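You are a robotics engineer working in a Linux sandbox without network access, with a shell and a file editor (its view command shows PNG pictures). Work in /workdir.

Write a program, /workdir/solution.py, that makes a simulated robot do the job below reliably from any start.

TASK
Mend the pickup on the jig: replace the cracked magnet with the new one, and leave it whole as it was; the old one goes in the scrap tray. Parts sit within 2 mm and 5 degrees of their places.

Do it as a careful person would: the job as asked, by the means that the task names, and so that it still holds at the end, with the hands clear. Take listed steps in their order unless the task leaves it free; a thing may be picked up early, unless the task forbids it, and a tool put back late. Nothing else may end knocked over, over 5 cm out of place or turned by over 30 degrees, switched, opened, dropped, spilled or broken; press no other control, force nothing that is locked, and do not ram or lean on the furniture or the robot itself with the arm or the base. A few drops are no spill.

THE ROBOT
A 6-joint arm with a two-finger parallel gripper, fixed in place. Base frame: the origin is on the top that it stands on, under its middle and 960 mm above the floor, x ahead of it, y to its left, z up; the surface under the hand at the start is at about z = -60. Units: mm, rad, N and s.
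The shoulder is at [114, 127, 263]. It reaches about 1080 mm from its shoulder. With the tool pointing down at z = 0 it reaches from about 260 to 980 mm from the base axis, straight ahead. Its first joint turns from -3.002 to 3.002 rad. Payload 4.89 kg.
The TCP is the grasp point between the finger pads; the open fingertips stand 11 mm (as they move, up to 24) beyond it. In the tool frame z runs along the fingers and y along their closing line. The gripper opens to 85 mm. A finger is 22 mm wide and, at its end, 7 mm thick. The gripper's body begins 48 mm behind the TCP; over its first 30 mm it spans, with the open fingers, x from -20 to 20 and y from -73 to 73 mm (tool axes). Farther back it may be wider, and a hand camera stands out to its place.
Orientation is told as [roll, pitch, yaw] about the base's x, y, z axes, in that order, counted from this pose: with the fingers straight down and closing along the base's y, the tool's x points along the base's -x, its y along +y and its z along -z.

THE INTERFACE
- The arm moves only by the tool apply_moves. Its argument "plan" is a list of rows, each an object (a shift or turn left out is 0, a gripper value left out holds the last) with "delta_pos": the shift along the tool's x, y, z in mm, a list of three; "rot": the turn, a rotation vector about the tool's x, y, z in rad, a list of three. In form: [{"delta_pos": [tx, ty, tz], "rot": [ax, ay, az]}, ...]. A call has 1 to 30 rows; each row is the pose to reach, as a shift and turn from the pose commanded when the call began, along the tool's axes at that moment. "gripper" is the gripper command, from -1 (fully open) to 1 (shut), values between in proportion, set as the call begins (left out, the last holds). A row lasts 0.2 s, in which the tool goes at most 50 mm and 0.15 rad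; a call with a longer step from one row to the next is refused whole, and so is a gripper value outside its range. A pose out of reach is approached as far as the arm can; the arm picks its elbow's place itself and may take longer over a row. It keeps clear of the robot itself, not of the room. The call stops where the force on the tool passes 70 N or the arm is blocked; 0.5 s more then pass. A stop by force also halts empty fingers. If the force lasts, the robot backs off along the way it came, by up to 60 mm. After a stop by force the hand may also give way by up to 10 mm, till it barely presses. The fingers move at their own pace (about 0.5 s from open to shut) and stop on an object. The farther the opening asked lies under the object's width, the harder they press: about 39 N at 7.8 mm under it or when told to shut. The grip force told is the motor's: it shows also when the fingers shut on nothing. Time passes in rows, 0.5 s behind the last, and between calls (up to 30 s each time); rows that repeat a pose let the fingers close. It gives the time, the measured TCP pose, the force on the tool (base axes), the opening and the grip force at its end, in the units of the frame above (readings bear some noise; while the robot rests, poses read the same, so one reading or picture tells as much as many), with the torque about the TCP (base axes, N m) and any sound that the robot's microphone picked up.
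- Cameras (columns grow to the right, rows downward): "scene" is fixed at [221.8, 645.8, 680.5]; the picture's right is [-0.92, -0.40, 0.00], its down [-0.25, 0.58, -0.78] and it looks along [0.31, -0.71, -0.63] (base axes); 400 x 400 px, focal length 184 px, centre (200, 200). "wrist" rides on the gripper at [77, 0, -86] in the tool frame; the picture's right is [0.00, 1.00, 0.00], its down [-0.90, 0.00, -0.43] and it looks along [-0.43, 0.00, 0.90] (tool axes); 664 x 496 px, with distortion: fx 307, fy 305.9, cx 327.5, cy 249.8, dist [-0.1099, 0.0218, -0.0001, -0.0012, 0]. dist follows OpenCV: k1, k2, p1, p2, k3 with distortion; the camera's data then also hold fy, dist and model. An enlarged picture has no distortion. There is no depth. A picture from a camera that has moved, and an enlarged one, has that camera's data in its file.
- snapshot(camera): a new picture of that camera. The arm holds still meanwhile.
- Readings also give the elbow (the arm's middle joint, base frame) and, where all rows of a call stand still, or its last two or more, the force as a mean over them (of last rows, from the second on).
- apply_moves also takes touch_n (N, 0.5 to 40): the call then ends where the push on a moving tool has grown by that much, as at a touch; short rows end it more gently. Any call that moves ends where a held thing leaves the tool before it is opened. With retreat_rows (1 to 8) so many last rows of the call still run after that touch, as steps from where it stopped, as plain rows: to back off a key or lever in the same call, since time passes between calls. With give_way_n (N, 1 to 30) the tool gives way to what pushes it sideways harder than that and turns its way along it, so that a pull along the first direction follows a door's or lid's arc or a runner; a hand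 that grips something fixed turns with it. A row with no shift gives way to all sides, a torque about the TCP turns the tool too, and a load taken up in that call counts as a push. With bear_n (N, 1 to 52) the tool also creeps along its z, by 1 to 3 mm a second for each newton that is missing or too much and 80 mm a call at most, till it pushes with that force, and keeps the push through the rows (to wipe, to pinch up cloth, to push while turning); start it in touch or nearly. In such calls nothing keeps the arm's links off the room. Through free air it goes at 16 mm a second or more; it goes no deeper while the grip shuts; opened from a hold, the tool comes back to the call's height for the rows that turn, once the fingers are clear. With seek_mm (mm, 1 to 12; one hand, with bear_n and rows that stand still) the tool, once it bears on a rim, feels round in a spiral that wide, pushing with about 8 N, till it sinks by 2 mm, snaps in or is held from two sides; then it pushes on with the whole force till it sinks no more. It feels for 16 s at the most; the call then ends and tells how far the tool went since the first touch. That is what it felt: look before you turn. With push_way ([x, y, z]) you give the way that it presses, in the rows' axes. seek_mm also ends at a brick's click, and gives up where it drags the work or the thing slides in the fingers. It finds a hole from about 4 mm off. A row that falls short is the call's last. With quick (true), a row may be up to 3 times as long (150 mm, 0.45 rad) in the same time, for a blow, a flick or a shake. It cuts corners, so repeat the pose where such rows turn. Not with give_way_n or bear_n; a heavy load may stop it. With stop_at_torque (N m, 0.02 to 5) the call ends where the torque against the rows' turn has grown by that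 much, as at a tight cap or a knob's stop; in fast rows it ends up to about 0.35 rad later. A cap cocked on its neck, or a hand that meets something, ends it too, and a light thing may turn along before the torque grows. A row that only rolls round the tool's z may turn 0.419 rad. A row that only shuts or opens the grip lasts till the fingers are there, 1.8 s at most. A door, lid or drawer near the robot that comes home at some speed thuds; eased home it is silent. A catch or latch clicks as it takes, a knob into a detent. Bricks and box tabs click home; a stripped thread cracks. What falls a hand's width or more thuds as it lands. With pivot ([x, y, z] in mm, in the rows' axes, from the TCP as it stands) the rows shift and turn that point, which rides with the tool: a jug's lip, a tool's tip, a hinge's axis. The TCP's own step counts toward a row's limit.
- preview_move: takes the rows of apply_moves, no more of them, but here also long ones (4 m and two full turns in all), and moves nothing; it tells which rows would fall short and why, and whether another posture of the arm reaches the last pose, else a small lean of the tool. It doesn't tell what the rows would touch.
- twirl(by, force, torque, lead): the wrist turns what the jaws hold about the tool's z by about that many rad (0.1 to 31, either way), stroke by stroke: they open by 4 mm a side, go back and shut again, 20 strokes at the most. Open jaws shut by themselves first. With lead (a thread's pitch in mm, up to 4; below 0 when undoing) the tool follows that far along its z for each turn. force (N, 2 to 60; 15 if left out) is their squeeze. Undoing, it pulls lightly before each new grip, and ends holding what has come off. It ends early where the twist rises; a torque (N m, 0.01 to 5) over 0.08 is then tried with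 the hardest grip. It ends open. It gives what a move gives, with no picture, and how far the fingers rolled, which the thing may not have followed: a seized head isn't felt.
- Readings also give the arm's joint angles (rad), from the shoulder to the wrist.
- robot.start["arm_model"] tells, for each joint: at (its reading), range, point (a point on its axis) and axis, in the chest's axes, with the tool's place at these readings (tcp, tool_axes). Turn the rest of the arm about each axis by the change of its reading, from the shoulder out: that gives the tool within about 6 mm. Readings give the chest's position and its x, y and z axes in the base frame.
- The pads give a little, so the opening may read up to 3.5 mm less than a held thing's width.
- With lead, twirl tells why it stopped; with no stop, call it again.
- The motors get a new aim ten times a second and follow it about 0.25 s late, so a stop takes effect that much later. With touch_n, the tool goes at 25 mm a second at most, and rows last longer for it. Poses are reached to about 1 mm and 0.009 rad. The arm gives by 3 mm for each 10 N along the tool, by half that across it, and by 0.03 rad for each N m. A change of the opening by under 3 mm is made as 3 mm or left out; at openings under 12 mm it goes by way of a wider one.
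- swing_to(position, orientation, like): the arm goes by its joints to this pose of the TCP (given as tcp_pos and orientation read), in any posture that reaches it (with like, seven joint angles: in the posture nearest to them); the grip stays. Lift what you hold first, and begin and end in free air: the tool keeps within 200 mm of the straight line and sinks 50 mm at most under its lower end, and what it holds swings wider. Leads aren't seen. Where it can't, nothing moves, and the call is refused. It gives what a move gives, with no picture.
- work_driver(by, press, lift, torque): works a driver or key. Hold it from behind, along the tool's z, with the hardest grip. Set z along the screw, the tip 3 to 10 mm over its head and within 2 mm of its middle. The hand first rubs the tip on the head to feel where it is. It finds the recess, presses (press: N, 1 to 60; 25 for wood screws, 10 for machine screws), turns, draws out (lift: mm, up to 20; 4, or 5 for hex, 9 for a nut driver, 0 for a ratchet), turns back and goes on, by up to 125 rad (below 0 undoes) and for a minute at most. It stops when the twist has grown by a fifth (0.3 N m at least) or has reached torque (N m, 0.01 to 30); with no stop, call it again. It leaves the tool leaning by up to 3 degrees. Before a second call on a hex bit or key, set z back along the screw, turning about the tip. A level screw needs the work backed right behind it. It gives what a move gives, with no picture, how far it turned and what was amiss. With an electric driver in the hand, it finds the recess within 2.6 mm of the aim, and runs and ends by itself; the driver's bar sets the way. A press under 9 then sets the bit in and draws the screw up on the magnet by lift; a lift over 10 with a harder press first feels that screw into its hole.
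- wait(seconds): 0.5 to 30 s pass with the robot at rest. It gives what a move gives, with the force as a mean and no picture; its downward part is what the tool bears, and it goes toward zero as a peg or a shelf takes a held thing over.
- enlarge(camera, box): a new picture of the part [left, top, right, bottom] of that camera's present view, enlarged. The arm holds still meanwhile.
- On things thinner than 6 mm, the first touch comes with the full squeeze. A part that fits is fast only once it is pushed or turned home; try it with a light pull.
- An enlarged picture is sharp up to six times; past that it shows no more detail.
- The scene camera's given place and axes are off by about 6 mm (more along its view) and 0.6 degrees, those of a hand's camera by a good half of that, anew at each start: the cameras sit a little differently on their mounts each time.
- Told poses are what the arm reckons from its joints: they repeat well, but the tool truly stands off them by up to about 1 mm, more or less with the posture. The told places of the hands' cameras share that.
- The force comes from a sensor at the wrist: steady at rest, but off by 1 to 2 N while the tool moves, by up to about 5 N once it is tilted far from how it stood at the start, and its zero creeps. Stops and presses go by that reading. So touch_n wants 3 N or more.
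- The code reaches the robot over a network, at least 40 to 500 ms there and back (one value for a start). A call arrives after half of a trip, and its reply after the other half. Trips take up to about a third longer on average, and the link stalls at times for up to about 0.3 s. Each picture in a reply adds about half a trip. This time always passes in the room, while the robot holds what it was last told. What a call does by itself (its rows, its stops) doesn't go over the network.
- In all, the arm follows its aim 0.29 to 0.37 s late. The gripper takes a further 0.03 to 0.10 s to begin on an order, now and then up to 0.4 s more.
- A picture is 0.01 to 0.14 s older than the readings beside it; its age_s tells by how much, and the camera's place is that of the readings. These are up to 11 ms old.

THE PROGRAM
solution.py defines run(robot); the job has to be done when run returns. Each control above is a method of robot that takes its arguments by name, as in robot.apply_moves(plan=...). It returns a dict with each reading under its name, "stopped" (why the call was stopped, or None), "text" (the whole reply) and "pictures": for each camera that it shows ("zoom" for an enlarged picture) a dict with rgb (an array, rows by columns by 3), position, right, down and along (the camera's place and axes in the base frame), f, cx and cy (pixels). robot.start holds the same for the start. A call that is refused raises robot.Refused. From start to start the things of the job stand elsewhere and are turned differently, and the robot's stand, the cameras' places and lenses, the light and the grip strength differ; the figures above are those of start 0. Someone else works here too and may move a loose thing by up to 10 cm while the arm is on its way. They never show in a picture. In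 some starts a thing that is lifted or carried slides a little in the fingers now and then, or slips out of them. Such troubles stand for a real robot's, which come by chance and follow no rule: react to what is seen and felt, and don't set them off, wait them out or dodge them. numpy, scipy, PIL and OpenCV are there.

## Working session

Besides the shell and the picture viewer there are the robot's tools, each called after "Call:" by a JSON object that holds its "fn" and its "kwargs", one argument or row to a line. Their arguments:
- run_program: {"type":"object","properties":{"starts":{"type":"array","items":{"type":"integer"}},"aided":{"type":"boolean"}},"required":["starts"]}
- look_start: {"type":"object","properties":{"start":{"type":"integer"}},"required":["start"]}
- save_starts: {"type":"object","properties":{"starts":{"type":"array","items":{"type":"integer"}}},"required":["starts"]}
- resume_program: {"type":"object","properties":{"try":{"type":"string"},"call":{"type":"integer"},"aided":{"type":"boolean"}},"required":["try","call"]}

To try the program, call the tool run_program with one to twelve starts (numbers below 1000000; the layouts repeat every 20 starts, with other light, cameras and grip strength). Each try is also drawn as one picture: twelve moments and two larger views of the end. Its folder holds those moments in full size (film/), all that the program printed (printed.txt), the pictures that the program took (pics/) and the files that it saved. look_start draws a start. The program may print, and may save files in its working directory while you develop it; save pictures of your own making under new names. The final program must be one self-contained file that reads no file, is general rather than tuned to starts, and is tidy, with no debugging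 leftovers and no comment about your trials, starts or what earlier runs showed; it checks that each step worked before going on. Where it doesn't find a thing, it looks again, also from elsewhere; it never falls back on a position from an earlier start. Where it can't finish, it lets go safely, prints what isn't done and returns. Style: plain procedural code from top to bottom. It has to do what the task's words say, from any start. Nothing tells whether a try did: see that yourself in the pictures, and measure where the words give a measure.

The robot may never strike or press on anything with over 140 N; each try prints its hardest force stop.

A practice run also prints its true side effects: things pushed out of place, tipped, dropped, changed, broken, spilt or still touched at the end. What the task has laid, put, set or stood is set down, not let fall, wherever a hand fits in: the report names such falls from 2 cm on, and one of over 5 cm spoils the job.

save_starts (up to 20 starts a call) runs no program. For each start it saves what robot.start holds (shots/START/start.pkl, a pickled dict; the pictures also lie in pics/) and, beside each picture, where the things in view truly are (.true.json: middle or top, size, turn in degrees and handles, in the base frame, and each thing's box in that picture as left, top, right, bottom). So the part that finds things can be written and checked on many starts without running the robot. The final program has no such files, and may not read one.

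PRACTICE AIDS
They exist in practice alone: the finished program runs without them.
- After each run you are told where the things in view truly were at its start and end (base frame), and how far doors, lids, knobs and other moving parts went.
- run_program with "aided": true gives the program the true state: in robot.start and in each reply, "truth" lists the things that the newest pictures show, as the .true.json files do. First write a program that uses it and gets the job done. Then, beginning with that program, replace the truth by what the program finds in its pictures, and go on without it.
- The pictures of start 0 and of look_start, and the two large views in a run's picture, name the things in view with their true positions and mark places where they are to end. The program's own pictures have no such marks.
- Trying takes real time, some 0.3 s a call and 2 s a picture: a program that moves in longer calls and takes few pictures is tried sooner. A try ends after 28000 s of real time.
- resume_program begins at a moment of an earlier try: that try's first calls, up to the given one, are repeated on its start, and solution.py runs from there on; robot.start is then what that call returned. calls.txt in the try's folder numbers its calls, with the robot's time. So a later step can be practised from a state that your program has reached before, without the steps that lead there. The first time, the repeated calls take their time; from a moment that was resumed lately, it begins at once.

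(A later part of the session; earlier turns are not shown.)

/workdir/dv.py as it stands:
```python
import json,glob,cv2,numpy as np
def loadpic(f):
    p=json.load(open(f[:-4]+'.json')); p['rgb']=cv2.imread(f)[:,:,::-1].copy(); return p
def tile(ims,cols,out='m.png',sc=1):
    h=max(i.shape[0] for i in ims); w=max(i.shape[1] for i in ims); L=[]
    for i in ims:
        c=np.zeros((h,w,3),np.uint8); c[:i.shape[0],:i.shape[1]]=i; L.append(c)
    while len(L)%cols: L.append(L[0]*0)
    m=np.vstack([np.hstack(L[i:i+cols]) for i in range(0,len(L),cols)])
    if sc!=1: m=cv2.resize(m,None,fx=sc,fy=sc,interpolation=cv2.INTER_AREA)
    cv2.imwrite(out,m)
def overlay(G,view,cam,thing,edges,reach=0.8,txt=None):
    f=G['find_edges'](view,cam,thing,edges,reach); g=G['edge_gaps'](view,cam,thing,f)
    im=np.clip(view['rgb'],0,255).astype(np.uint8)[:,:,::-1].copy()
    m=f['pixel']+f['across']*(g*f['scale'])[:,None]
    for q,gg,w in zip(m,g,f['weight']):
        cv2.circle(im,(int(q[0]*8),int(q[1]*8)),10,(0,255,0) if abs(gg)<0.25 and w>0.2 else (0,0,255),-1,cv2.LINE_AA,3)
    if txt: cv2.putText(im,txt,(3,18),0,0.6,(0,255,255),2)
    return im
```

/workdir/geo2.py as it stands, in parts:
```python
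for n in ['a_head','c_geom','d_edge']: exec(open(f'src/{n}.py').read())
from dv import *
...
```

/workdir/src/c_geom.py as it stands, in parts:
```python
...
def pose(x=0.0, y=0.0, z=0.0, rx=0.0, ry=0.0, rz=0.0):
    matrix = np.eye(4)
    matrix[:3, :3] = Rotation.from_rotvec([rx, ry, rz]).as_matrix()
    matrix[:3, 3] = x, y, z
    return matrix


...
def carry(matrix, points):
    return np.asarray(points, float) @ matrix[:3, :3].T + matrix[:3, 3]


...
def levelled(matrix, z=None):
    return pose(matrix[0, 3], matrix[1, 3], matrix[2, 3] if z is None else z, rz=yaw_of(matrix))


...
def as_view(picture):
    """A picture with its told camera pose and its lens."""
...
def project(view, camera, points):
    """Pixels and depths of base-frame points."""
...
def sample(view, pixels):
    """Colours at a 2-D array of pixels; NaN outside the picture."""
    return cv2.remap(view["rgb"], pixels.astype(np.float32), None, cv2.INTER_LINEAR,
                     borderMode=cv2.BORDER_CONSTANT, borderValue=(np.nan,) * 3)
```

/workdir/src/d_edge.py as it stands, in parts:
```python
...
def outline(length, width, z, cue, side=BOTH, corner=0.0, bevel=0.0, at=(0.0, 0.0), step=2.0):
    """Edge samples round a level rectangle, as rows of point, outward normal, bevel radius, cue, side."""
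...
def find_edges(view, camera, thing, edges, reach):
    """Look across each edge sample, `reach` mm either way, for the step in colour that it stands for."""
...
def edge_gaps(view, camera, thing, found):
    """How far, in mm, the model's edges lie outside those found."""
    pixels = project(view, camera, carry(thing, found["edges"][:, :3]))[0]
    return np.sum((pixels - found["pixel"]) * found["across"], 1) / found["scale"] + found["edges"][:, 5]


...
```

View /workdir/m.png

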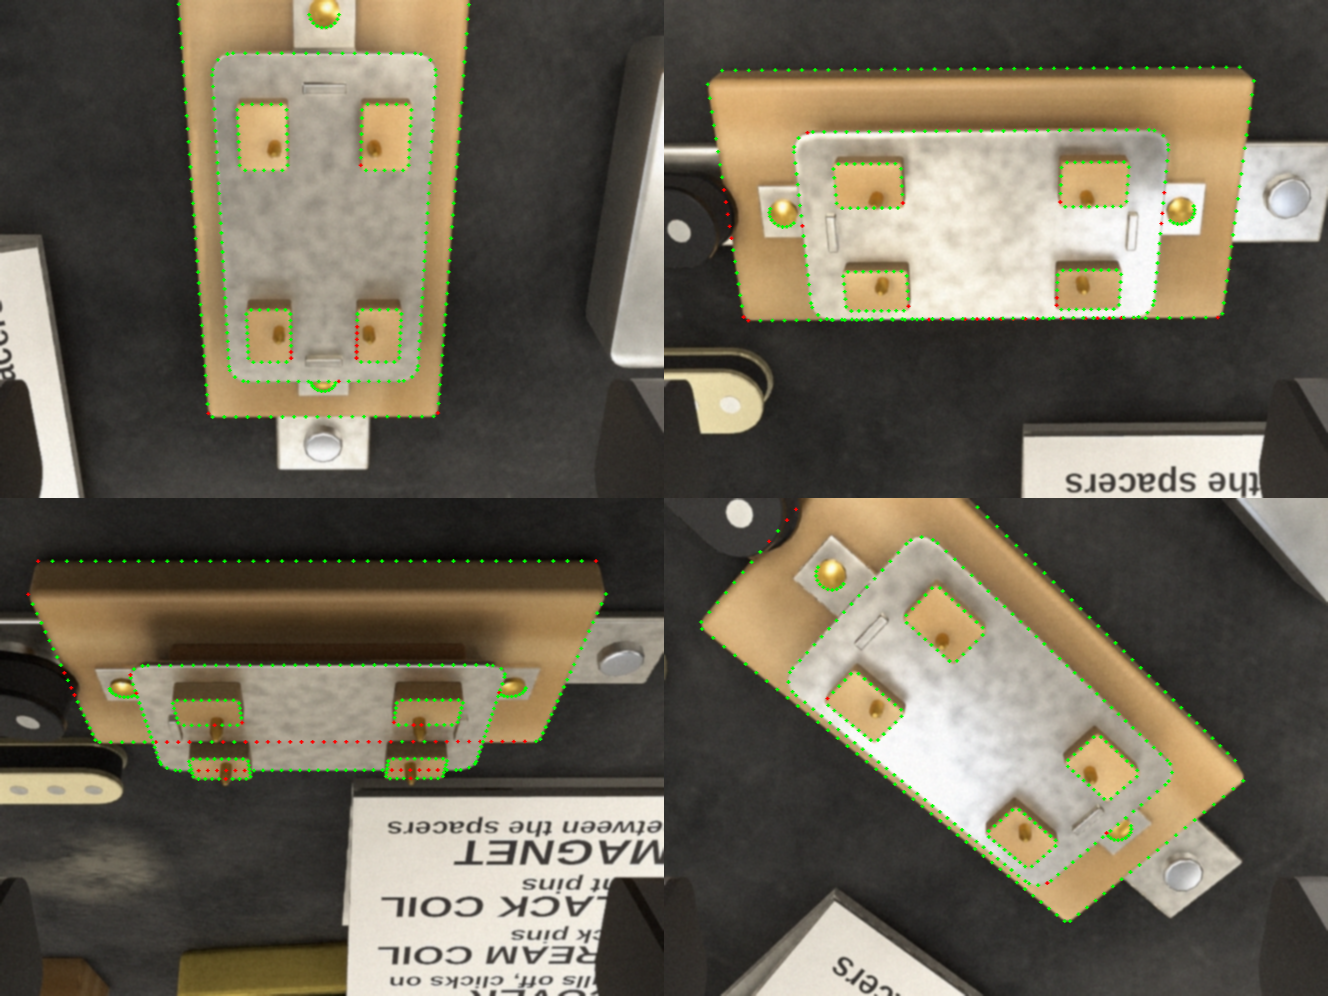

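```bash
cd /workdir; cat > geo3.py <<'E'
for n in ['a_head','c_geom','d_edge']: exec(open(f'src/{n}.py').read())
from dv import *
np.set_printoptions(precision=3,suppress=True,linewidth=170)
Z=lambda r:sorted(glob.glob(f'runs/{r}_start0/pics/*zoom.png'))
sets=[('empty',Z('007')[-8:]),('coils',Z('004')),('cover',Z('003')[1:4]),('old',Z('005')[-5:-1])]
V=[];K=[]
for k,fs in sets:
    for f in fs: V.append(as_view(loadpic(f))); K.append(k)
G=dict(wl=109,ww=55.5,wz=10,wb=1.5,sx=21.3,sy=11.3,sl=12.6,sw=9,sz=25.8,pl=71.6,pw=41,kx=41.6,kz=12.6,kr=2.85,
 cy=9.3,cz=36.8,cp=10.4,cr=2.5,cl=65,cw=17.6,vl=70,vw=40,vz=39,vb=1.5,vc=4,ml=57,mw=12,mz=26)
names=list(G); g0=np.array([G[n] for n in names],float); ng=len(g0)
def fix(n,**k): return n
def ol(l,w,z,cue,side=BOTH,corner=0,bevel=0,at=(0,0),n=(12,6,3)):
    a,b=l/2-corner,w/2-corner; rows=[]
    for (nx,ny,out,half,c) in ((1,0,a,b,n[1]),(0,1,b,a,n[0]),(-1,0,a,b,n[1]),(0,-1,b,a,n[0])):
        half-=0 if corner else 1.5
        for s in np.linspace(-half,half,c): rows.append((nx*(out+corner)-ny*s,ny*(out+corner)+nx*s,nx,ny))
    c=4*n[2]
    for an in (np.arange(c)+.5)*2*np.pi/max(c,1):
        nx,ny=np.cos(an),np.sin(an); rows.append((np.sign(nx)*a+corner*nx,np.sign(ny)*b+corner*ny,nx,ny))
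    return np.array([(at[0]+x-bevel*nx,at[1]+y-bevel*ny,z-bevel,nx,ny,bevel,cue,side) for x,y,nx,ny in rows])
def model(g,k):
    globals().update(zip(names,g))
    E=[ol(wl,ww,wz,WARM,FAR,bevel=wb,n=(30,15,0)), ol(wl,ww,2*wb,WARM,NEAR,bevel=wb,n=(30,15,0))]
    E.append(np.vstack([ol(2*kr,2*kr,kz,WARM,FAR,corner=kr,at=(a*kx,0),n=(0,0,3)) for a in(-1,1)]))
    if k!='cover': E.append(ol(pl,pw,21,ANY,BOTH,corner=4,n=(25,12,2)))
    if k in('empty','old'):
        E.append(np.vstack([ol(sl,sw,sz,WARM,FAR,at=(a*sx,b*sy),n=(7,5,0)) for a in(-1,1) for b in(-1,1)]))
    if k=='old': E.append(ol(ml,mw,mz,ANY,n=(25,6,0)))
    if k=='coils':
        E.append(np.vstack([ol(2*cr,2*cr,cz,ANY,corner=cr,at=((i-2.5)*cp,b*cy),n=(0,0,3)) for i in range(6) for b in(-1,1)]))
        E.append(ol(cl,cw,cz,LIGHT,corner=cw/2,at=(0,-cy),n=(20,0,6)))
    if k=='cover': E.append(ol(vl,vw,vz,ANY,FAR,corner=vc,bevel=vb,n=(30,15,3)))
    return np.c_[np.vstack(E),np.arange(sum(map(len,E))),np.concatenate([[i]*len(e) for i,e in enumerate(E)])]
J0=pose(555,160,-60)
x=np.r_[g0,np.zeros(6+3+6*len(V))]; x[ng:ng+6]=[0.17,-.37,0,-.002,.005,0]
def st(x,i): return V[i]['told']@pose(*x[ng:ng+6])@pose(*x[ng+9+6*i:ng+15+6*i]), J0@pose(x[ng+6],x[ng+7],0,rz=x[ng+8])
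sig=np.r_[np.ones(ng)*1.5,[4]*3,[.01]*3,1,1,.003,np.tile([.3,.3,.3,.001,.001,.001],len(V))]
x0=x.copy()
for reach in [4,3,2,1.2,0.8,0.6,0.6,0.5]:
    M={k:model(x[:ng],k) for k in set(K)}
    F=[find_edges(v,*st(x,i),M[K[i]],reach) for i,v in enumerate(V)]
    def res(y,M):
        r=[]
        for i,v in enumerate(V):
            f=dict(F[i]); f['edges']=M[K[i]][F[i]['edges'][:,8].astype(int)]
            r.append(edge_gaps(v,*st(y,i),f))
        return np.concatenate(r)
    r=res(x,M); Jc=[]
    for j in range(len(x)):
        y=x.copy(); y[j]+=1e-3*sig[j]
        Jc.append((res(y,{k:model(y[:ng],k) for k in set(K)} if j<ng else M)-r)*1e3)
    Jc=np.array(Jc).T; w=np.concatenate([f['weight'] for f in F]); ch=np.zeros(len(x))
    for s in reach*np.array([.5,.35,.25,.18,.15,.15]):
        t=w/(1+((r+Jc@ch)/s)**2)**2/(0.1+s)**2
        ch=-np.linalg.solve(Jc.T@(Jc*t[:,None])+np.eye(len(x)),Jc.T@(t*r)+(x-x0)/sig)
    x=x+ch*sig
print(dict(zip(names,x[:ng].round(2).tolist()))); print('mount',x[ng:ng+6],'jig',x[ng+6:ng+9]); print(x[ng+9:].reshape(-1,6).std(0))
tile([overlay(globals(),V[i],*st(x,i),model(x[:ng],K[i])) for i in [9,10,13,16]],2)
E
time python3 geo3.py
```

```text
{'wl': 109.74, 'ww': 56.01, 'wz': 10.48, 'wb': 2.5, 'sx': 21.38, 'sy': 11.35, 'sl': 12.79, 'sw': 9.02, 'sz': 25.66, 'pl': 71.93, 'pw': 41.22, 'kx': 41.81, 'kz': 12.48, 'kr': 2.85, 'cy': 9.45, 'cz': 37.29, 'cp': 9.96, 'cr': 2.41, 'cl': 63.99, 'cw': 17.65, 'vl': 69.44, 'vw': 39.17, 'vz': 40.05, 'vb': 0.93, 'vc': 4.76, 'ml': 56.66, 'mw': 12.31, 'mz': 25.79}
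mount [ 0.108  0.111 -1.475 -0.003  0.006 -0.   ] jig [ 0.095 -0.401  0.   ]
[0.079 0.108 0.131 0.    0.    0.   ]
real	0m8.769s
user	0m8.248s
sys	0m0.258s
```

View /workdir/m.png

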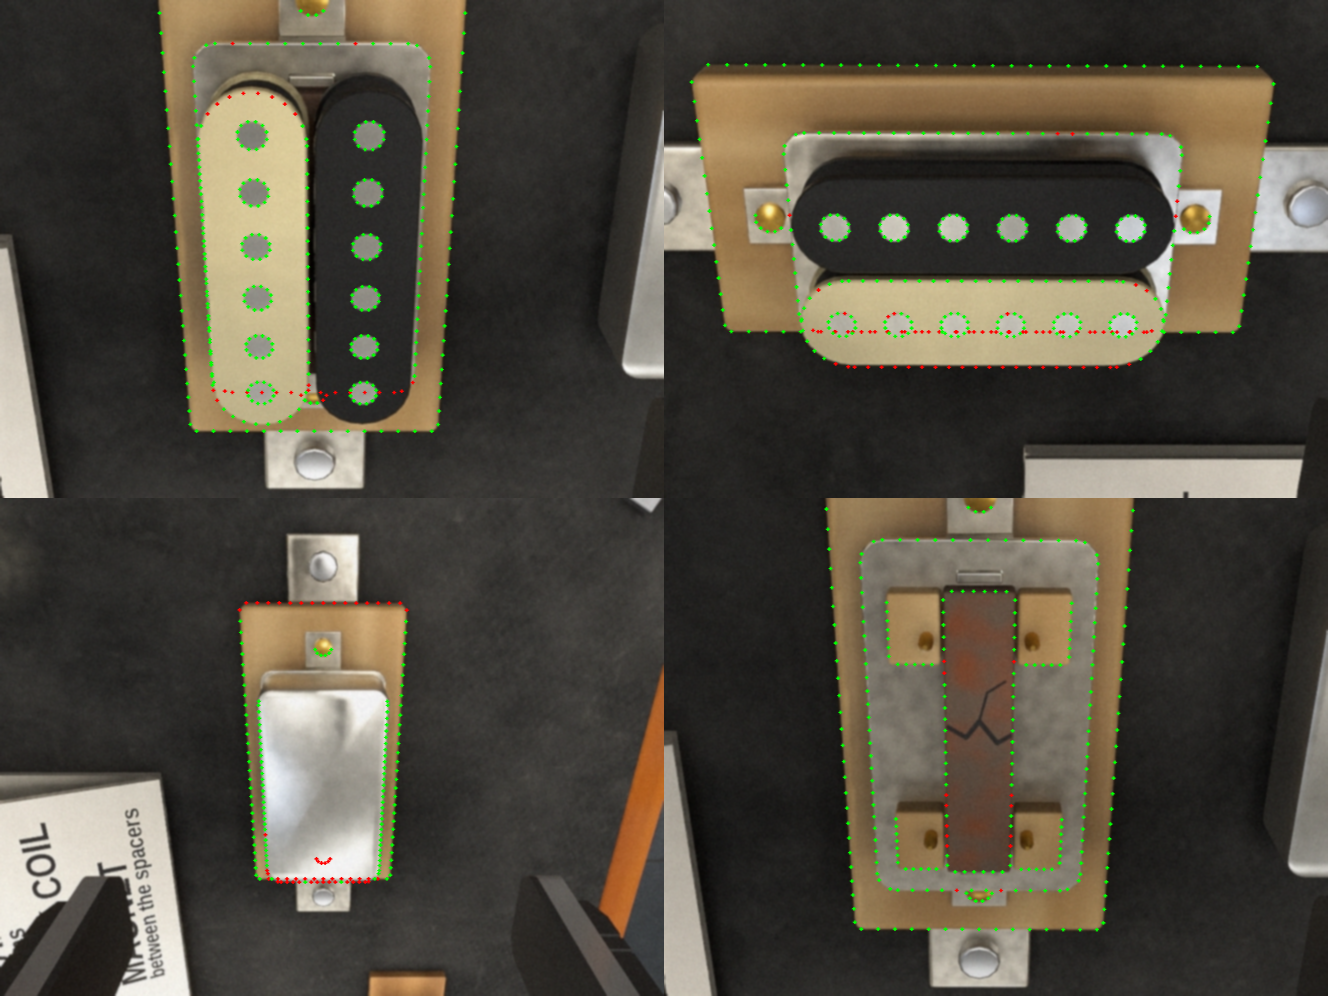

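```bash
cd /workdir; cat > src/e_models.py <<'E'
# ---------------------------------------------------------------- the things of the job

PLATE_TOP, SPACER_TOP, COIL_TOP, COVER_TOP = 21.0, 25.8, 36.8, 39.0    # over the bench
COIL_ROW = 9.4                                                         # from the jig's middle line
TRAY_SIZE = (110.0, 90.0, 28.0)

BOARD_EDGES = np.vstack([outline(109.7, 56.0, 10.5, WARM, FAR, bevel=2.5, step=3.0),
                         outline(109.7, 56.0, 5.0, WARM, NEAR, bevel=2.5, step=3.0)])
SCREW_EDGES = np.vstack([outline(5.7, 5.7, 12.5, WARM, FAR, corner=2.85, at=(x, 0.0), step=1.2)
                         for x in (-41.8, 41.8)])
SPACER_EDGES = np.vstack([outline(12.8, 9.0, 25.7, WARM, FAR, at=(x, y), step=1.2)
                          for x in (-21.4, 21.4) for y in (-11.35, 11.35)])
JIG_EDGES = np.vstack([BOARD_EDGES, SCREW_EDGES])
JIG_SHAPE = np.vstack([outline(108.0, 55.0, 0.0, WARM), outline(150.0, 22.0, 0.0, LIGHT, step=1.0)])
JIG_SHAPE = JIG_SHAPE[(JIG_SHAPE[:, 6] == WARM) | (np.abs(JIG_SHAPE[:, 0]) > 57.0)]
POLE_EDGES = np.vstack([outline(4.84, 4.84, 11.4, ANY, corner=2.42, at=(x, 0.0), step=1.0)
                        for x in np.linspace(-25.0, 25.0, 6)])
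BAR_EDGES = np.vstack([outline(56.8, 12.0, 4.9, ANY, FAR, step=1.2), outline(56.8, 12.0, 4.9, LIGHT, NEAR, step=1.2)])

# For each part: its size, its edges, whether it is held by its ends, how high the fingertips stay over
# its underside, and the heights over its seat at which it can catch on the way in.
PARTS = {
    "cover": {"size": (70.0, 40.0, 18.0), "by_ends": False, "tips": 4.0, "catches": (14.6,),
              "edges": outline(69.2, 39.2, 18.3, LIGHT, corner=4.5, step=1.5)},
    "cream coil": {"size": (64.8, 17.7, 11.0), "by_ends": True, "tips": 2.0, "catches": (4.7,),
                   "edges": np.vstack([POLE_EDGES, outline(64.6, 17.7, 10.9, LIGHT, corner=8.85)])},
    "black coil": {"size": (64.8, 17.7, 11.0), "by_ends": True, "tips": 2.0, "catches": (4.7,), "edges": POLE_EDGES},
    "cracked magnet": {"size": (57.0, 12.0, 5.0), "by_ends": False, "tips": 0.8, "catches": (),
                       "edges": outline(56.8, 12.0, 4.9, ANY, step=1.2)},
    "new magnet": {"size": (57.0, 12.0, 5.0), "by_ends": False, "tips": 0.8, "catches": (4.8, 2.0),
                   "edges": BAR_EDGES},
}

E
cat > src/f_plan.py <<'E'
# ---------------------------------------------------------------- plan views of the bench

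def plan_view(view, camera, frame, half, cell):
    """The picture laid flat on the x-y plane of `frame`; NaN where that plane is not seen."""
    x, y = np.meshgrid(np.arange(-half[0], half[0] + 1e-6, cell), np.arange(-half[1], half[1] + 1e-6, cell))
    pixels = project(view, camera, carry(frame, np.stack([x, y, np.zeros_like(x)], -1)))[0]
    rgb = sample(view, pixels)
    rgb[(pixels[..., 1] - view["centre"][1]) / view["f"][1] > FINGER_LINE] = np.nan
    return {"rgb": rgb, "seen": np.isfinite(rgb[..., 0]), "frame": frame, "x": x, "y": y, "cell": cell}


def bench_colour(rgb):
    """The colour of the dark mat, which fills most of any picture of the bench."""
    colours = rgb[np.isfinite(rgb[..., 0])][::7]
    if len(colours) < 20:
        return np.full(3, 60.0)
    level = colours.mean(1)
    return np.median(colours[level <= np.percentile(level, 65)], 0) + 1.0


def tones(rgb, bench):
    """Brightness as a multiple of the mat's, and warmth (red over blue) with the mat taken as grey."""
    relative = (rgb + 1.0) / bench
    return relative.mean(-1), (relative[..., 0] - relative[..., 2]) / (relative[..., 0] + relative[..., 2])


def bare_mat(plan):
    """Where the plan view shows nothing but the mat."""
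    light, warmth = tones(cv2.GaussianBlur(plan["rgb"], (0, 0), 1.0), bench_colour(plan["rgb"]))
    return (light < 1.9) & (np.abs(warmth) < 0.13)


def inside(plan, at, length, width):
    """The cells of a plan view that a rectangle at pose `at` covers."""
    local = carry(inv(levelled(at)) @ levelled(plan["frame"]), np.stack([plan["x"], plan["y"], 0 * plan["x"]], -1))
    return (np.abs(local[..., 0]) <= length / 2) & (np.abs(local[..., 1]) <= width / 2)


def cell_pose(plan, row, column, yaw=0.0):
    return plan["frame"] @ pose(plan["x"][row, column], plan["y"][row, column], rz=yaw)


def match_shape(plan, edges, count):
    """The places in a plan view whose edges agree best with a shape, as (score, pose), best first."""
    bench = bench_colour(plan["rgb"])
    light, warmth = tones(plan["rgb"], bench)
    fields = {}
    for cue, image, enough in ((LIGHT, np.log(light), 0.08), (WARM, warmth, 0.025)):
        slope = np.nan_to_num(cv2.Sobel(image, -1, 1, 0) + 1j * cv2.Sobel(image, -1, 0, 1)) / (-8 * enough)
        fields[cue] = slope * np.abs(slope) / (1 + np.abs(slope) ** 2)
    doubled = sum(field ** 2 for field in fields.values())
    fields[ANY] = doubled / np.maximum(np.abs(doubled), 1.0)
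    size = int(np.hypot(edges[:, 0], edges[:, 1]).max() / plan["cell"]) + 3
    best, best_yaw = np.full(light.shape, -1.0), np.zeros(light.shape)
    for yaw in np.radians(np.arange(-90, 90, 4)):
        spots = (edges[:, 0] + 1j * edges[:, 1]) * np.exp(1j * yaw) / plan["cell"] + size * (1 + 1j)
        normals = (edges[:, 3] + 1j * edges[:, 4]) * np.exp(1j * yaw)
        score = 0.0
        for cue in np.unique(edges[:, 6]):
            mine = edges[:, 6] == cue
            kernel = np.zeros((2 * size + 1, 2 * size + 1), complex)
            np.add.at(kernel, (np.rint(spots.imag[mine]).astype(int), np.rint(spots.real[mine]).astype(int)),
                      normals[mine] ** (2 if cue == ANY else 1) / len(edges))
            for part in (np.real, np.imag):
                score = score + cv2.filter2D(part(fields[cue]).astype(np.float32), -1, part(kernel).astype(np.float32),
                                             borderType=cv2.BORDER_CONSTANT)
        best_yaw[score > best] = yaw
        best = np.maximum(best, score)
    matches = []
    for _ in range(count):
        row, column = np.unravel_index(np.argmax(best), best.shape)
        matches.append((best[row, column], cell_pose(plan, row, column, best_yaw[row, column])))
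        best[np.hypot(plan["x"] - plan["x"][row, column], plan["y"] - plan["y"][row, column]) < 8.0] = -1.0
    return matches


def patch_tones(view, camera, at, z, xs, ys):
    """Brightness and warmth at a grid of points in a thing's own frame."""
    x, y = np.meshgrid(xs, ys)
    pixels = project(view, camera, carry(at, np.stack([x, y, np.full(x.shape, z)], -1)))[0]
    return tones(sample(view, pixels), bench_colour(view["rgb"]))

E
cat > src/b_const.py <<'E'
BENCH_GUESS = -60.0                         # height of the bench, until it has been seen and felt
TOOL_AXES = np.diag([-1.0, 1.0, -1.0, 1.0])  # from the hand's frame (z up with the fingers down) to the tool's
FINGER_LINE = 0.14                          # the open fingers begin this far down the hand camera's view

E
cat > build.sh <<'E'
#!/bin/bash
cd /workdir; for f in src/*.py; do cat $f; echo; done | python3 -c "
import sys,re
s=sys.stdin.read()
s=re.sub(r'\n{4,}','\n\n\n',s).rstrip()+'\n'
open('solution.py','w').write(s)"
python3 -c "import ast;ast.parse(open('/workdir/solution.py').read())"
E
chmod +x build.sh; ./build.sh; cat > t1.py <<'E'
from solution import *
from dv import *
import pickle,time
np.set_printoptions(precision=2,suppress=True,linewidth=170)
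ims=[]
for s in range(20):
    d=f'runs/01{s//10}_start{s}/'; T=pickle.load(open(d+'truth.pkl','rb')) if glob.glob(d+'truth.pkl') else None
    w=sorted(glob.glob(d+'pics/*wrist.png')); v=as_view(loadpic(w[1]))
    c=np.array(T['pickup cover']['centre']); m=np.array(T['new magnet']['centre'])
    t=time.time(); pl=plan_view(v,v['told'],pose(620,150,-50),(450,260),2.0); M=match_shape(pl,JIG_SHAPE,6)
    t1=time.time()-t
    o=[(round(float(a),2),int(np.hypot(*(p[:2,3]-c[:2])))) for a,p in M]
    t=time.time(); pl=plan_view(v,v['told'],pose(c[0],c[1],-55),(330,200),1.25); M=match_shape(pl,outline(56.8,12,0,ANY,step=1.2),6)
    print(s,o[0],[x for x in o if x[1]>30][:1],'|',[(round(float(a),2),int(np.hypot(*(p[:2,3]-m[:2])))) for a,p in M],round(t1,1),round(time.time()-t,1))
    im=np.nan_to_num(pl['rgb']).astype(np.uint8)[:,:,::-1].copy(); im[~bare_mat(pl),0]=200
    for a,p in M[:3]: cv2.circle(im,(int((p[0,3]-c[0]+330)/1.25),int((p[1,3]-c[1]+200)/1.25)),5,(0,255,0),2)
    ims.append(im[::-1])
tile(ims[:12],3,sc=0.8)
E
python3 t1.py
```

```text
0 (0.44, 6) [(0.37, 400)] | [(0.75, 3), (0.74, 386), (0.73, 204), (0.73, 132), (0.73, 117), (0.72, 337)] 2.3 1.5
1 (0.43, 375) [(0.43, 375)] | [(0.81, 419), (0.8, 384), (0.79, 5), (0.76, 82), (0.75, 425), (0.75, 90)] 2.1 1.6
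2 (0.4, 1) [(0.35, 361)] | [(0.75, 446), (0.74, 123), (0.73, 123), (0.73, 119), (0.73, 151), (0.73, 8)] 2.0 1.7
3 (0.57, 3) [(0.39, 408)] | [(0.79, 207), (0.77, 286), (0.77, 389), (0.73, 196), (0.73, 360), (0.73, 183)] 2.1 1.4
4 (0.47, 2) [(0.37, 355)] | [(0.81, 442), (0.78, 401), (0.76, 448), (0.74, 465), (0.74, 453), (0.74, 166)] 2.1 1.6
5 (0.53, 4) [(0.39, 353)] | [(0.84, 2), (0.79, 214), (0.78, 182), (0.78, 155), (0.76, 373), (0.75, 338)] 2.2 1.7
6 (0.55, 3) [(0.46, 375)] | [(0.82, 3), (0.8, 290), (0.78, 287), (0.76, 60), (0.76, 83), (0.76, 217)] 2.2 1.7
7 (0.57, 1) [(0.44, 379)] | [(0.87, 1), (0.8, 354), (0.78, 361), (0.77, 317), (0.77, 381), (0.76, 112)] 2.2 1.6
8 (0.4, 7) [(0.35, 401)] | [(0.81, 4), (0.78, 314), (0.77, 379), (0.75, 382), (0.74, 148), (0.74, 124)] 2.2 1.7
9 (0.52, 5) [(0.38, 360)] | [(0.86, 2), (0.81, 305), (0.81, 251), (0.76, 213), (0.76, 224), (0.76, 137)] 2.1 1.7
10 (0.45, 387) [(0.45, 387)] | [(0.81, 6), (0.8, 183), (0.79, 265), (0.77, 188), (0.76, 198), (0.76, 190)] 2.6 1.9
11 (0.59, 2) [(0.37, 400)] | [(0.78, 2), (0.77, 302), (0.75, 321), (0.75, 250), (0.74, 156), (0.74, 321)] 3.6 1.8
12 (0.59, 7) [(0.35, 364)] | [(0.82, 194), (0.79, 105), (0.77, 182), (0.77, 175), (0.76, 189), (0.73, 121)] 2.2 1.7
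13 (0.6, 6) [(0.37, 128)] | [(0.77, 336), (0.77, 267), (0.75, 440), (0.75, 399), (0.75, 205), (0.75, 391)] 2.4 1.5
14 (0.46, 4) [(0.33, 392)] | [(0.77, 3), (0.76, 445), (0.73, 451), (0.63, 453), (0.62, 141), (0.62, 445)] 4.0 2.6
15 (0.54, 10) [(0.4, 404)] | [(0.82, 6), (0.78, 320), (0.77, 310), (0.76, 319), (0.75, 364), (0.75, 231)] 3.8 1.5
16 (0.53, 3) [(0.36, 392)] | [(0.8, 2), (0.72, 237), (0.72, 246), (0.72, 157), (0.71, 188), (0.71, 364)] 3.4 2.3
17 (0.45, 8) [(0.33, 390)] | [(0.78, 169), (0.77, 246), (0.72, 189), (0.72, 243), (0.72, 262), (0.72, 209)] 2.8 2.4
18 (0.52, 9) [(0.38, 399)] | [(0.77, 326), (0.77, 295), (0.74, 10), (0.74, 158), (0.74, 458), (0.74, 165)] 3.7 2.9
19 (0.57, 4) [(0.33, 360)] | [(0.74, 2), (0.69, 57), (0.68, 338), (0.67, 64), (0.66, 51), (0.66, 135)] 2.3 1.6
```

View /workdir/m.png

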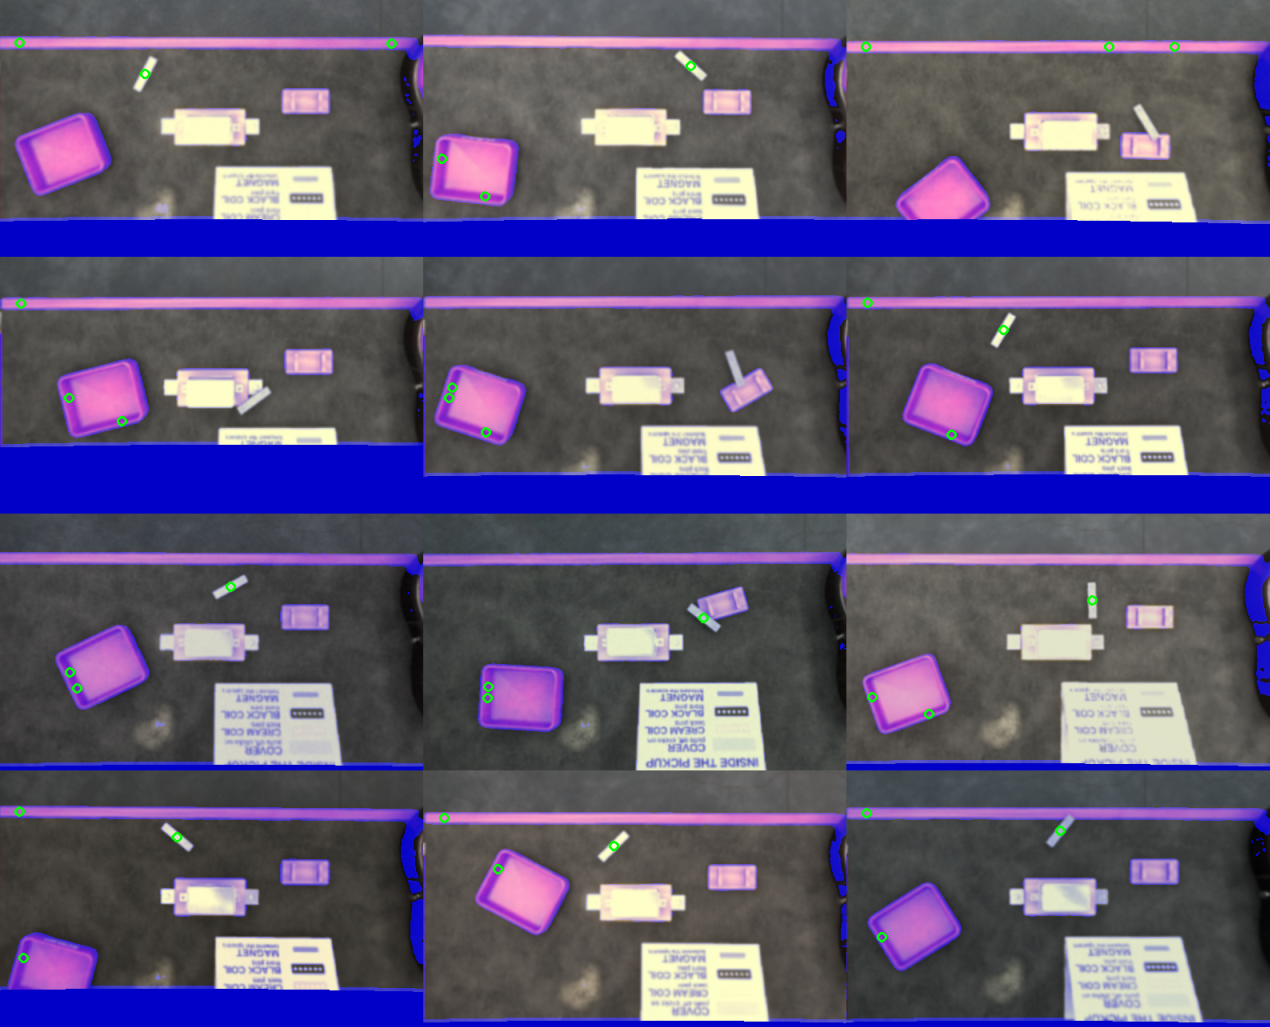

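```bash
cd /workdir; python3 - <<'E'
s=open('src/f_plan.py').read()
a=s.index('def bare_mat'); b=s.index('def inside')
s=s[:a]+'''def surfaces(plan):
    """For each kind of surface, how well every cell of a plan view looks like it, from 0 to 1."""
    def above(value, limit, blur):
        return np.clip(0.5 + (value - limit) / blur, 0.0, 1.0)

    bench = bench_colour(plan["rgb"])
    light, warmth = tones(plan["rgb"], bench)
    redness = tones(plan["rgb"][..., [0, 2, 1]], bench[[0, 2, 1]])[1]
    bright, grey = above(light, 1.8, 0.5), above(0.09, np.abs(warmth), 0.06)
    kinds = {"mat": (1 - bright) * above(0.13, np.abs(warmth), 0.06), "steel": bright * grey,
             "red": above(redness, 0.17, 0.06), "rust": above(redness, 0.06, 0.06) * above(4.0, light, 1.0),
             "cream": bright * above(0.07, redness, 0.04)}
    kinds.update({"not " + kind: 1 - image for kind, image in kinds.items()})
    return {kind: np.nan_to_num(image, nan=0.2).astype(np.float32) for kind, image in kinds.items()}


'''+s[b:]
a=s.index('def match_shape'); b=s.index('def patch_tones')
s=s[:a]+'''def match_pattern(plan, pattern, count):
    """The places in a plan view that agree best with a pattern of patches, as (score, pose), best first."""
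    kinds, cell = surfaces(plan), plan["cell"]
    rows, columns = plan["x"].shape
    side = int(np.hypot(rows, columns)) + 2
    best, best_yaw = np.zeros((rows, columns), np.float32), np.zeros((rows, columns))
    total = sum(patch[-1] for patch in pattern)
    for degrees in range(-90, 90, 4):
        turn = cv2.getRotationMatrix2D((columns / 2, rows / 2), degrees, 1.0)
        turn[:, 2] += (side - columns) / 2, (side - rows) / 2
        turned = {kind: cv2.warpAffine(kinds[kind], turn, (side, side), borderValue=0.2)
                  for kind in {patch[0] for patch in pattern}}
        score = np.zeros((side, side), np.float32)
        for kind, x, y, length, width, weight in pattern:
            mean = cv2.blur(turned[kind], (int(length / cell) | 1, int(width / cell) | 1))
            score += np.roll(np.log(0.1 + 0.9 * mean), (-round(y / cell), -round(x / cell)), (0, 1)) * (weight / total)
        score = cv2.warpAffine(np.exp(score), turn, (columns, rows), flags=cv2.WARP_INVERSE_MAP | cv2.INTER_LINEAR)
        best_yaw[score > best] = np.radians(degrees)
        best = np.maximum(best, score)
    matches = []
    for _ in range(count):
        row, column = np.unravel_index(np.argmax(best), best.shape)
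        matches.append((best[row, column], cell_pose(plan, row, column, best_yaw[row, column])))
        best[np.hypot(plan["x"] - plan["x"][row, column], plan["y"] - plan["y"][row, column]) < 20.0] = 0.0
    return matches


'''+s[b:]
open('src/f_plan.py','w').write(s)
s=open('src/e_models.py').read()
a=s.index('JIG_SHAPE = np.vstack'); b=s.index('POLE_EDGES')
s=s[:a]+s[b:]
s=s.replace('''# For each part: its size''','''
def mirrored(kind, x, y, length, width, weight):
    """A patch (kind of surface, middle, size, weight) with its mirror images."""
    return [(kind, a, b, length, width, weight) for a in sorted({x, -x}) for b in sorted({y, -y})]


def slab(kind, length, width, around):
    """The patches of a plain rectangle and of its surroundings."""
    return (mirrored(kind, length / 3 - 1, 0, length / 3 - 2, width - 4, 2) + [(kind, 0, 0, length / 3, width - 4, 2)]
            + mirrored(around, 0, width / 2 + 5, length, 5, 1) + mirrored(around, length / 2 + 5, 0, 5, width, 1))


JIG_PATTERN = (mirrored("steel", 0, 0, 56, 26, 3) + mirrored("not mat", 46, 18, 12, 12, 1)
               + mirrored("steel", 65, 0, 14, 14, 1.5) + mirrored("mat", 0, 38, 100, 10, 1.5)
               + mirrored("mat", 68, 22, 14, 12, 0.7) + mirrored("mat", 86, 0, 10, 20, 0.7))
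TRAY_PATTERN = slab("red", *TRAY_SIZE[:2], "not red")
BLACK_PATTERN = ([patch for x in (5, 15, 25) for patch in mirrored("steel", x, 0, 2, 2, 1)]
                 + [patch for x in (0, 10, 20, 35) for patch in mirrored("not steel", x, 0, 2, 2, 0.7)]
                 + mirrored("mat", 0, 6, 50, 3, 2))

# For each part: its size''')
s=s.replace('"edges": outline(69.2','"pattern": slab("steel", 70, 40, "not steel"),\n              "edges": outline(69.2')
s=s.replace('"edges": np.vstack([POLE_EDGES','"pattern": slab("cream", 62, 18, "not cream"),\n                   "edges": np.vstack([POLE_EDGES')
s=s.replace(' "edges": POLE_EDGES}','\n                   "pattern": BLACK_PATTERN, "edges": POLE_EDGES}')
s=s.replace('"edges": outline(56.8','"pattern": slab("rust", 57, 12, "not rust"), "edges": outline(56.8')
s=s.replace('"edges": BAR_EDGES','"pattern": slab("steel", 57, 12, "not steel"), "edges": BAR_EDGES')
open('src/e_models.py','w').write(s)
E
./build.sh; cat > t1.py <<'E'
from solution import *
from dv import *
import pickle,time
np.set_printoptions(precision=2,suppress=True,linewidth=170)
for s in range(20):
    d=f'runs/01{s//10}_start{s}/'; T=pickle.load(open(d+'truth.pkl','rb'))
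    w=sorted(glob.glob(d+'pics/*wrist.png')); v=as_view(loadpic(w[1]))
    c=np.array(T['pickup cover']['centre']); m=np.array(T['new magnet']['centre']); r=np.array(T['scrap tray']['centre'])
    f=lambda M,c:[(round(float(a),2),int(np.hypot(*(p[:2,3]-c[:2])))) for a,p in M]
    t=time.time(); pl=plan_view(v,v['told'],pose(620,150,-45),(450,260),2.5); o=f(match_pattern(pl,JIG_PATTERN,2),c)
    t1=time.time()-t
    pl=plan_view(v,v['told'],pose(620,150,-35),(450,260),3); o3=f(match_pattern(pl,TRAY_PATTERN,1),r)
    t=time.time(); pl=plan_view(v,v['told'],pose(c[0],c[1],-55),(330,200),1.5); M=match_pattern(pl,PARTS['new magnet']['pattern'],3)
    print(s,o,o3,'|',f(M,m),round(t1,1),round(time.time()-t,1))
E
python3 t1.py
```

```text
0 [(1.0, 5), (0.67, 120)] [(0.83, 5)] | [(1.0, 3), (0.81, 95), (0.79, 151)] 1.2 1.2
1 [(1.0, 7), (0.68, 117)] [(0.81, 9)] | [(1.0, 6), (0.82, 187), (0.82, 120)] 1.3 1.2
2 [(1.0, 2), (0.69, 510)] [(0.81, 234)] | [(1.0, 7), (0.81, 76), (0.8, 96)] 1.0 1.1
3 [(0.97, 7), (0.66, 16)] [(0.82, 5)] | [(0.96, 7), (0.79, 98), (0.79, 35)] 0.9 1.1
4 [(0.99, 0), (0.67, 123)] [(0.93, 4)] | [(1.0, 1), (0.81, 127), (0.79, 187)] 1.1 1.2
5 [(1.0, 0), (0.67, 125)] [(0.96, 2)] | [(1.0, 1), (0.81, 152), (0.8, 110)] 1.4 1.0
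6 [(1.0, 5), (0.67, 112)] [(0.88, 2)] | [(1.0, 4), (0.8, 252), (0.79, 89)] 1.1 0.7
7 [(1.0, 2), (0.73, 219)] [(0.84, 5)] | [(1.0, 1), (0.81, 168), (0.79, 151)] 1.4 0.8
8 [(1.0, 7), (0.68, 14)] [(0.88, 1)] | [(1.0, 4), (0.85, 139), (0.83, 60)] 1.5 1.1
9 [(0.99, 5), (0.66, 107)] [(0.78, 206)] | [(1.0, 3), (0.82, 308), (0.8, 127)] 1.3 1.2
10 [(0.87, 7), (0.6, 119)] [(0.86, 7)] | [(0.91, 6), (0.8, 116), (0.79, 99)] 1.3 1.0
11 [(1.0, 2), (0.66, 111)] [(0.95, 5)] | [(1.0, 2), (0.79, 110), (0.78, 103)] 1.3 1.2
12 [(0.92, 7), (0.62, 434)] [(0.86, 3)] | [(0.78, 148), (0.76, 180), (0.75, 207)] 1.0 1.0
13 [(0.99, 5), (0.62, 109)] [(0.97, 5)] | [(1.0, 4), (0.8, 87), (0.79, 149)] 1.1 0.9
14 [(0.94, 3), (0.61, 460)] [(0.77, 14)] | [(1.0, 3), (0.81, 293), (0.79, 266)] 0.7 0.7
15 [(1.0, 7), (0.66, 427)] [(0.78, 563)] | [(1.0, 5), (0.81, 129), (0.79, 92)] 0.9 1.0
16 [(0.99, 2), (0.67, 473)] [(0.81, 223)] | [(1.0, 2), (0.8, 158), (0.79, 120)] 0.9 0.8
17 [(0.94, 7), (0.68, 521)] [(0.91, 1)] | [(0.95, 2), (0.8, 114), (0.79, 51)] 0.7 0.7
18 [(1.0, 7), (0.66, 106)] [(0.96, 6)] | [(1.0, 9), (0.8, 107), (0.79, 169)] 0.8 0.7
19 [(0.93, 3), (0.59, 430)] [(0.8, 217)] | [(1.0, 2), (0.78, 105), (0.77, 106)] 0.7 0.6
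```

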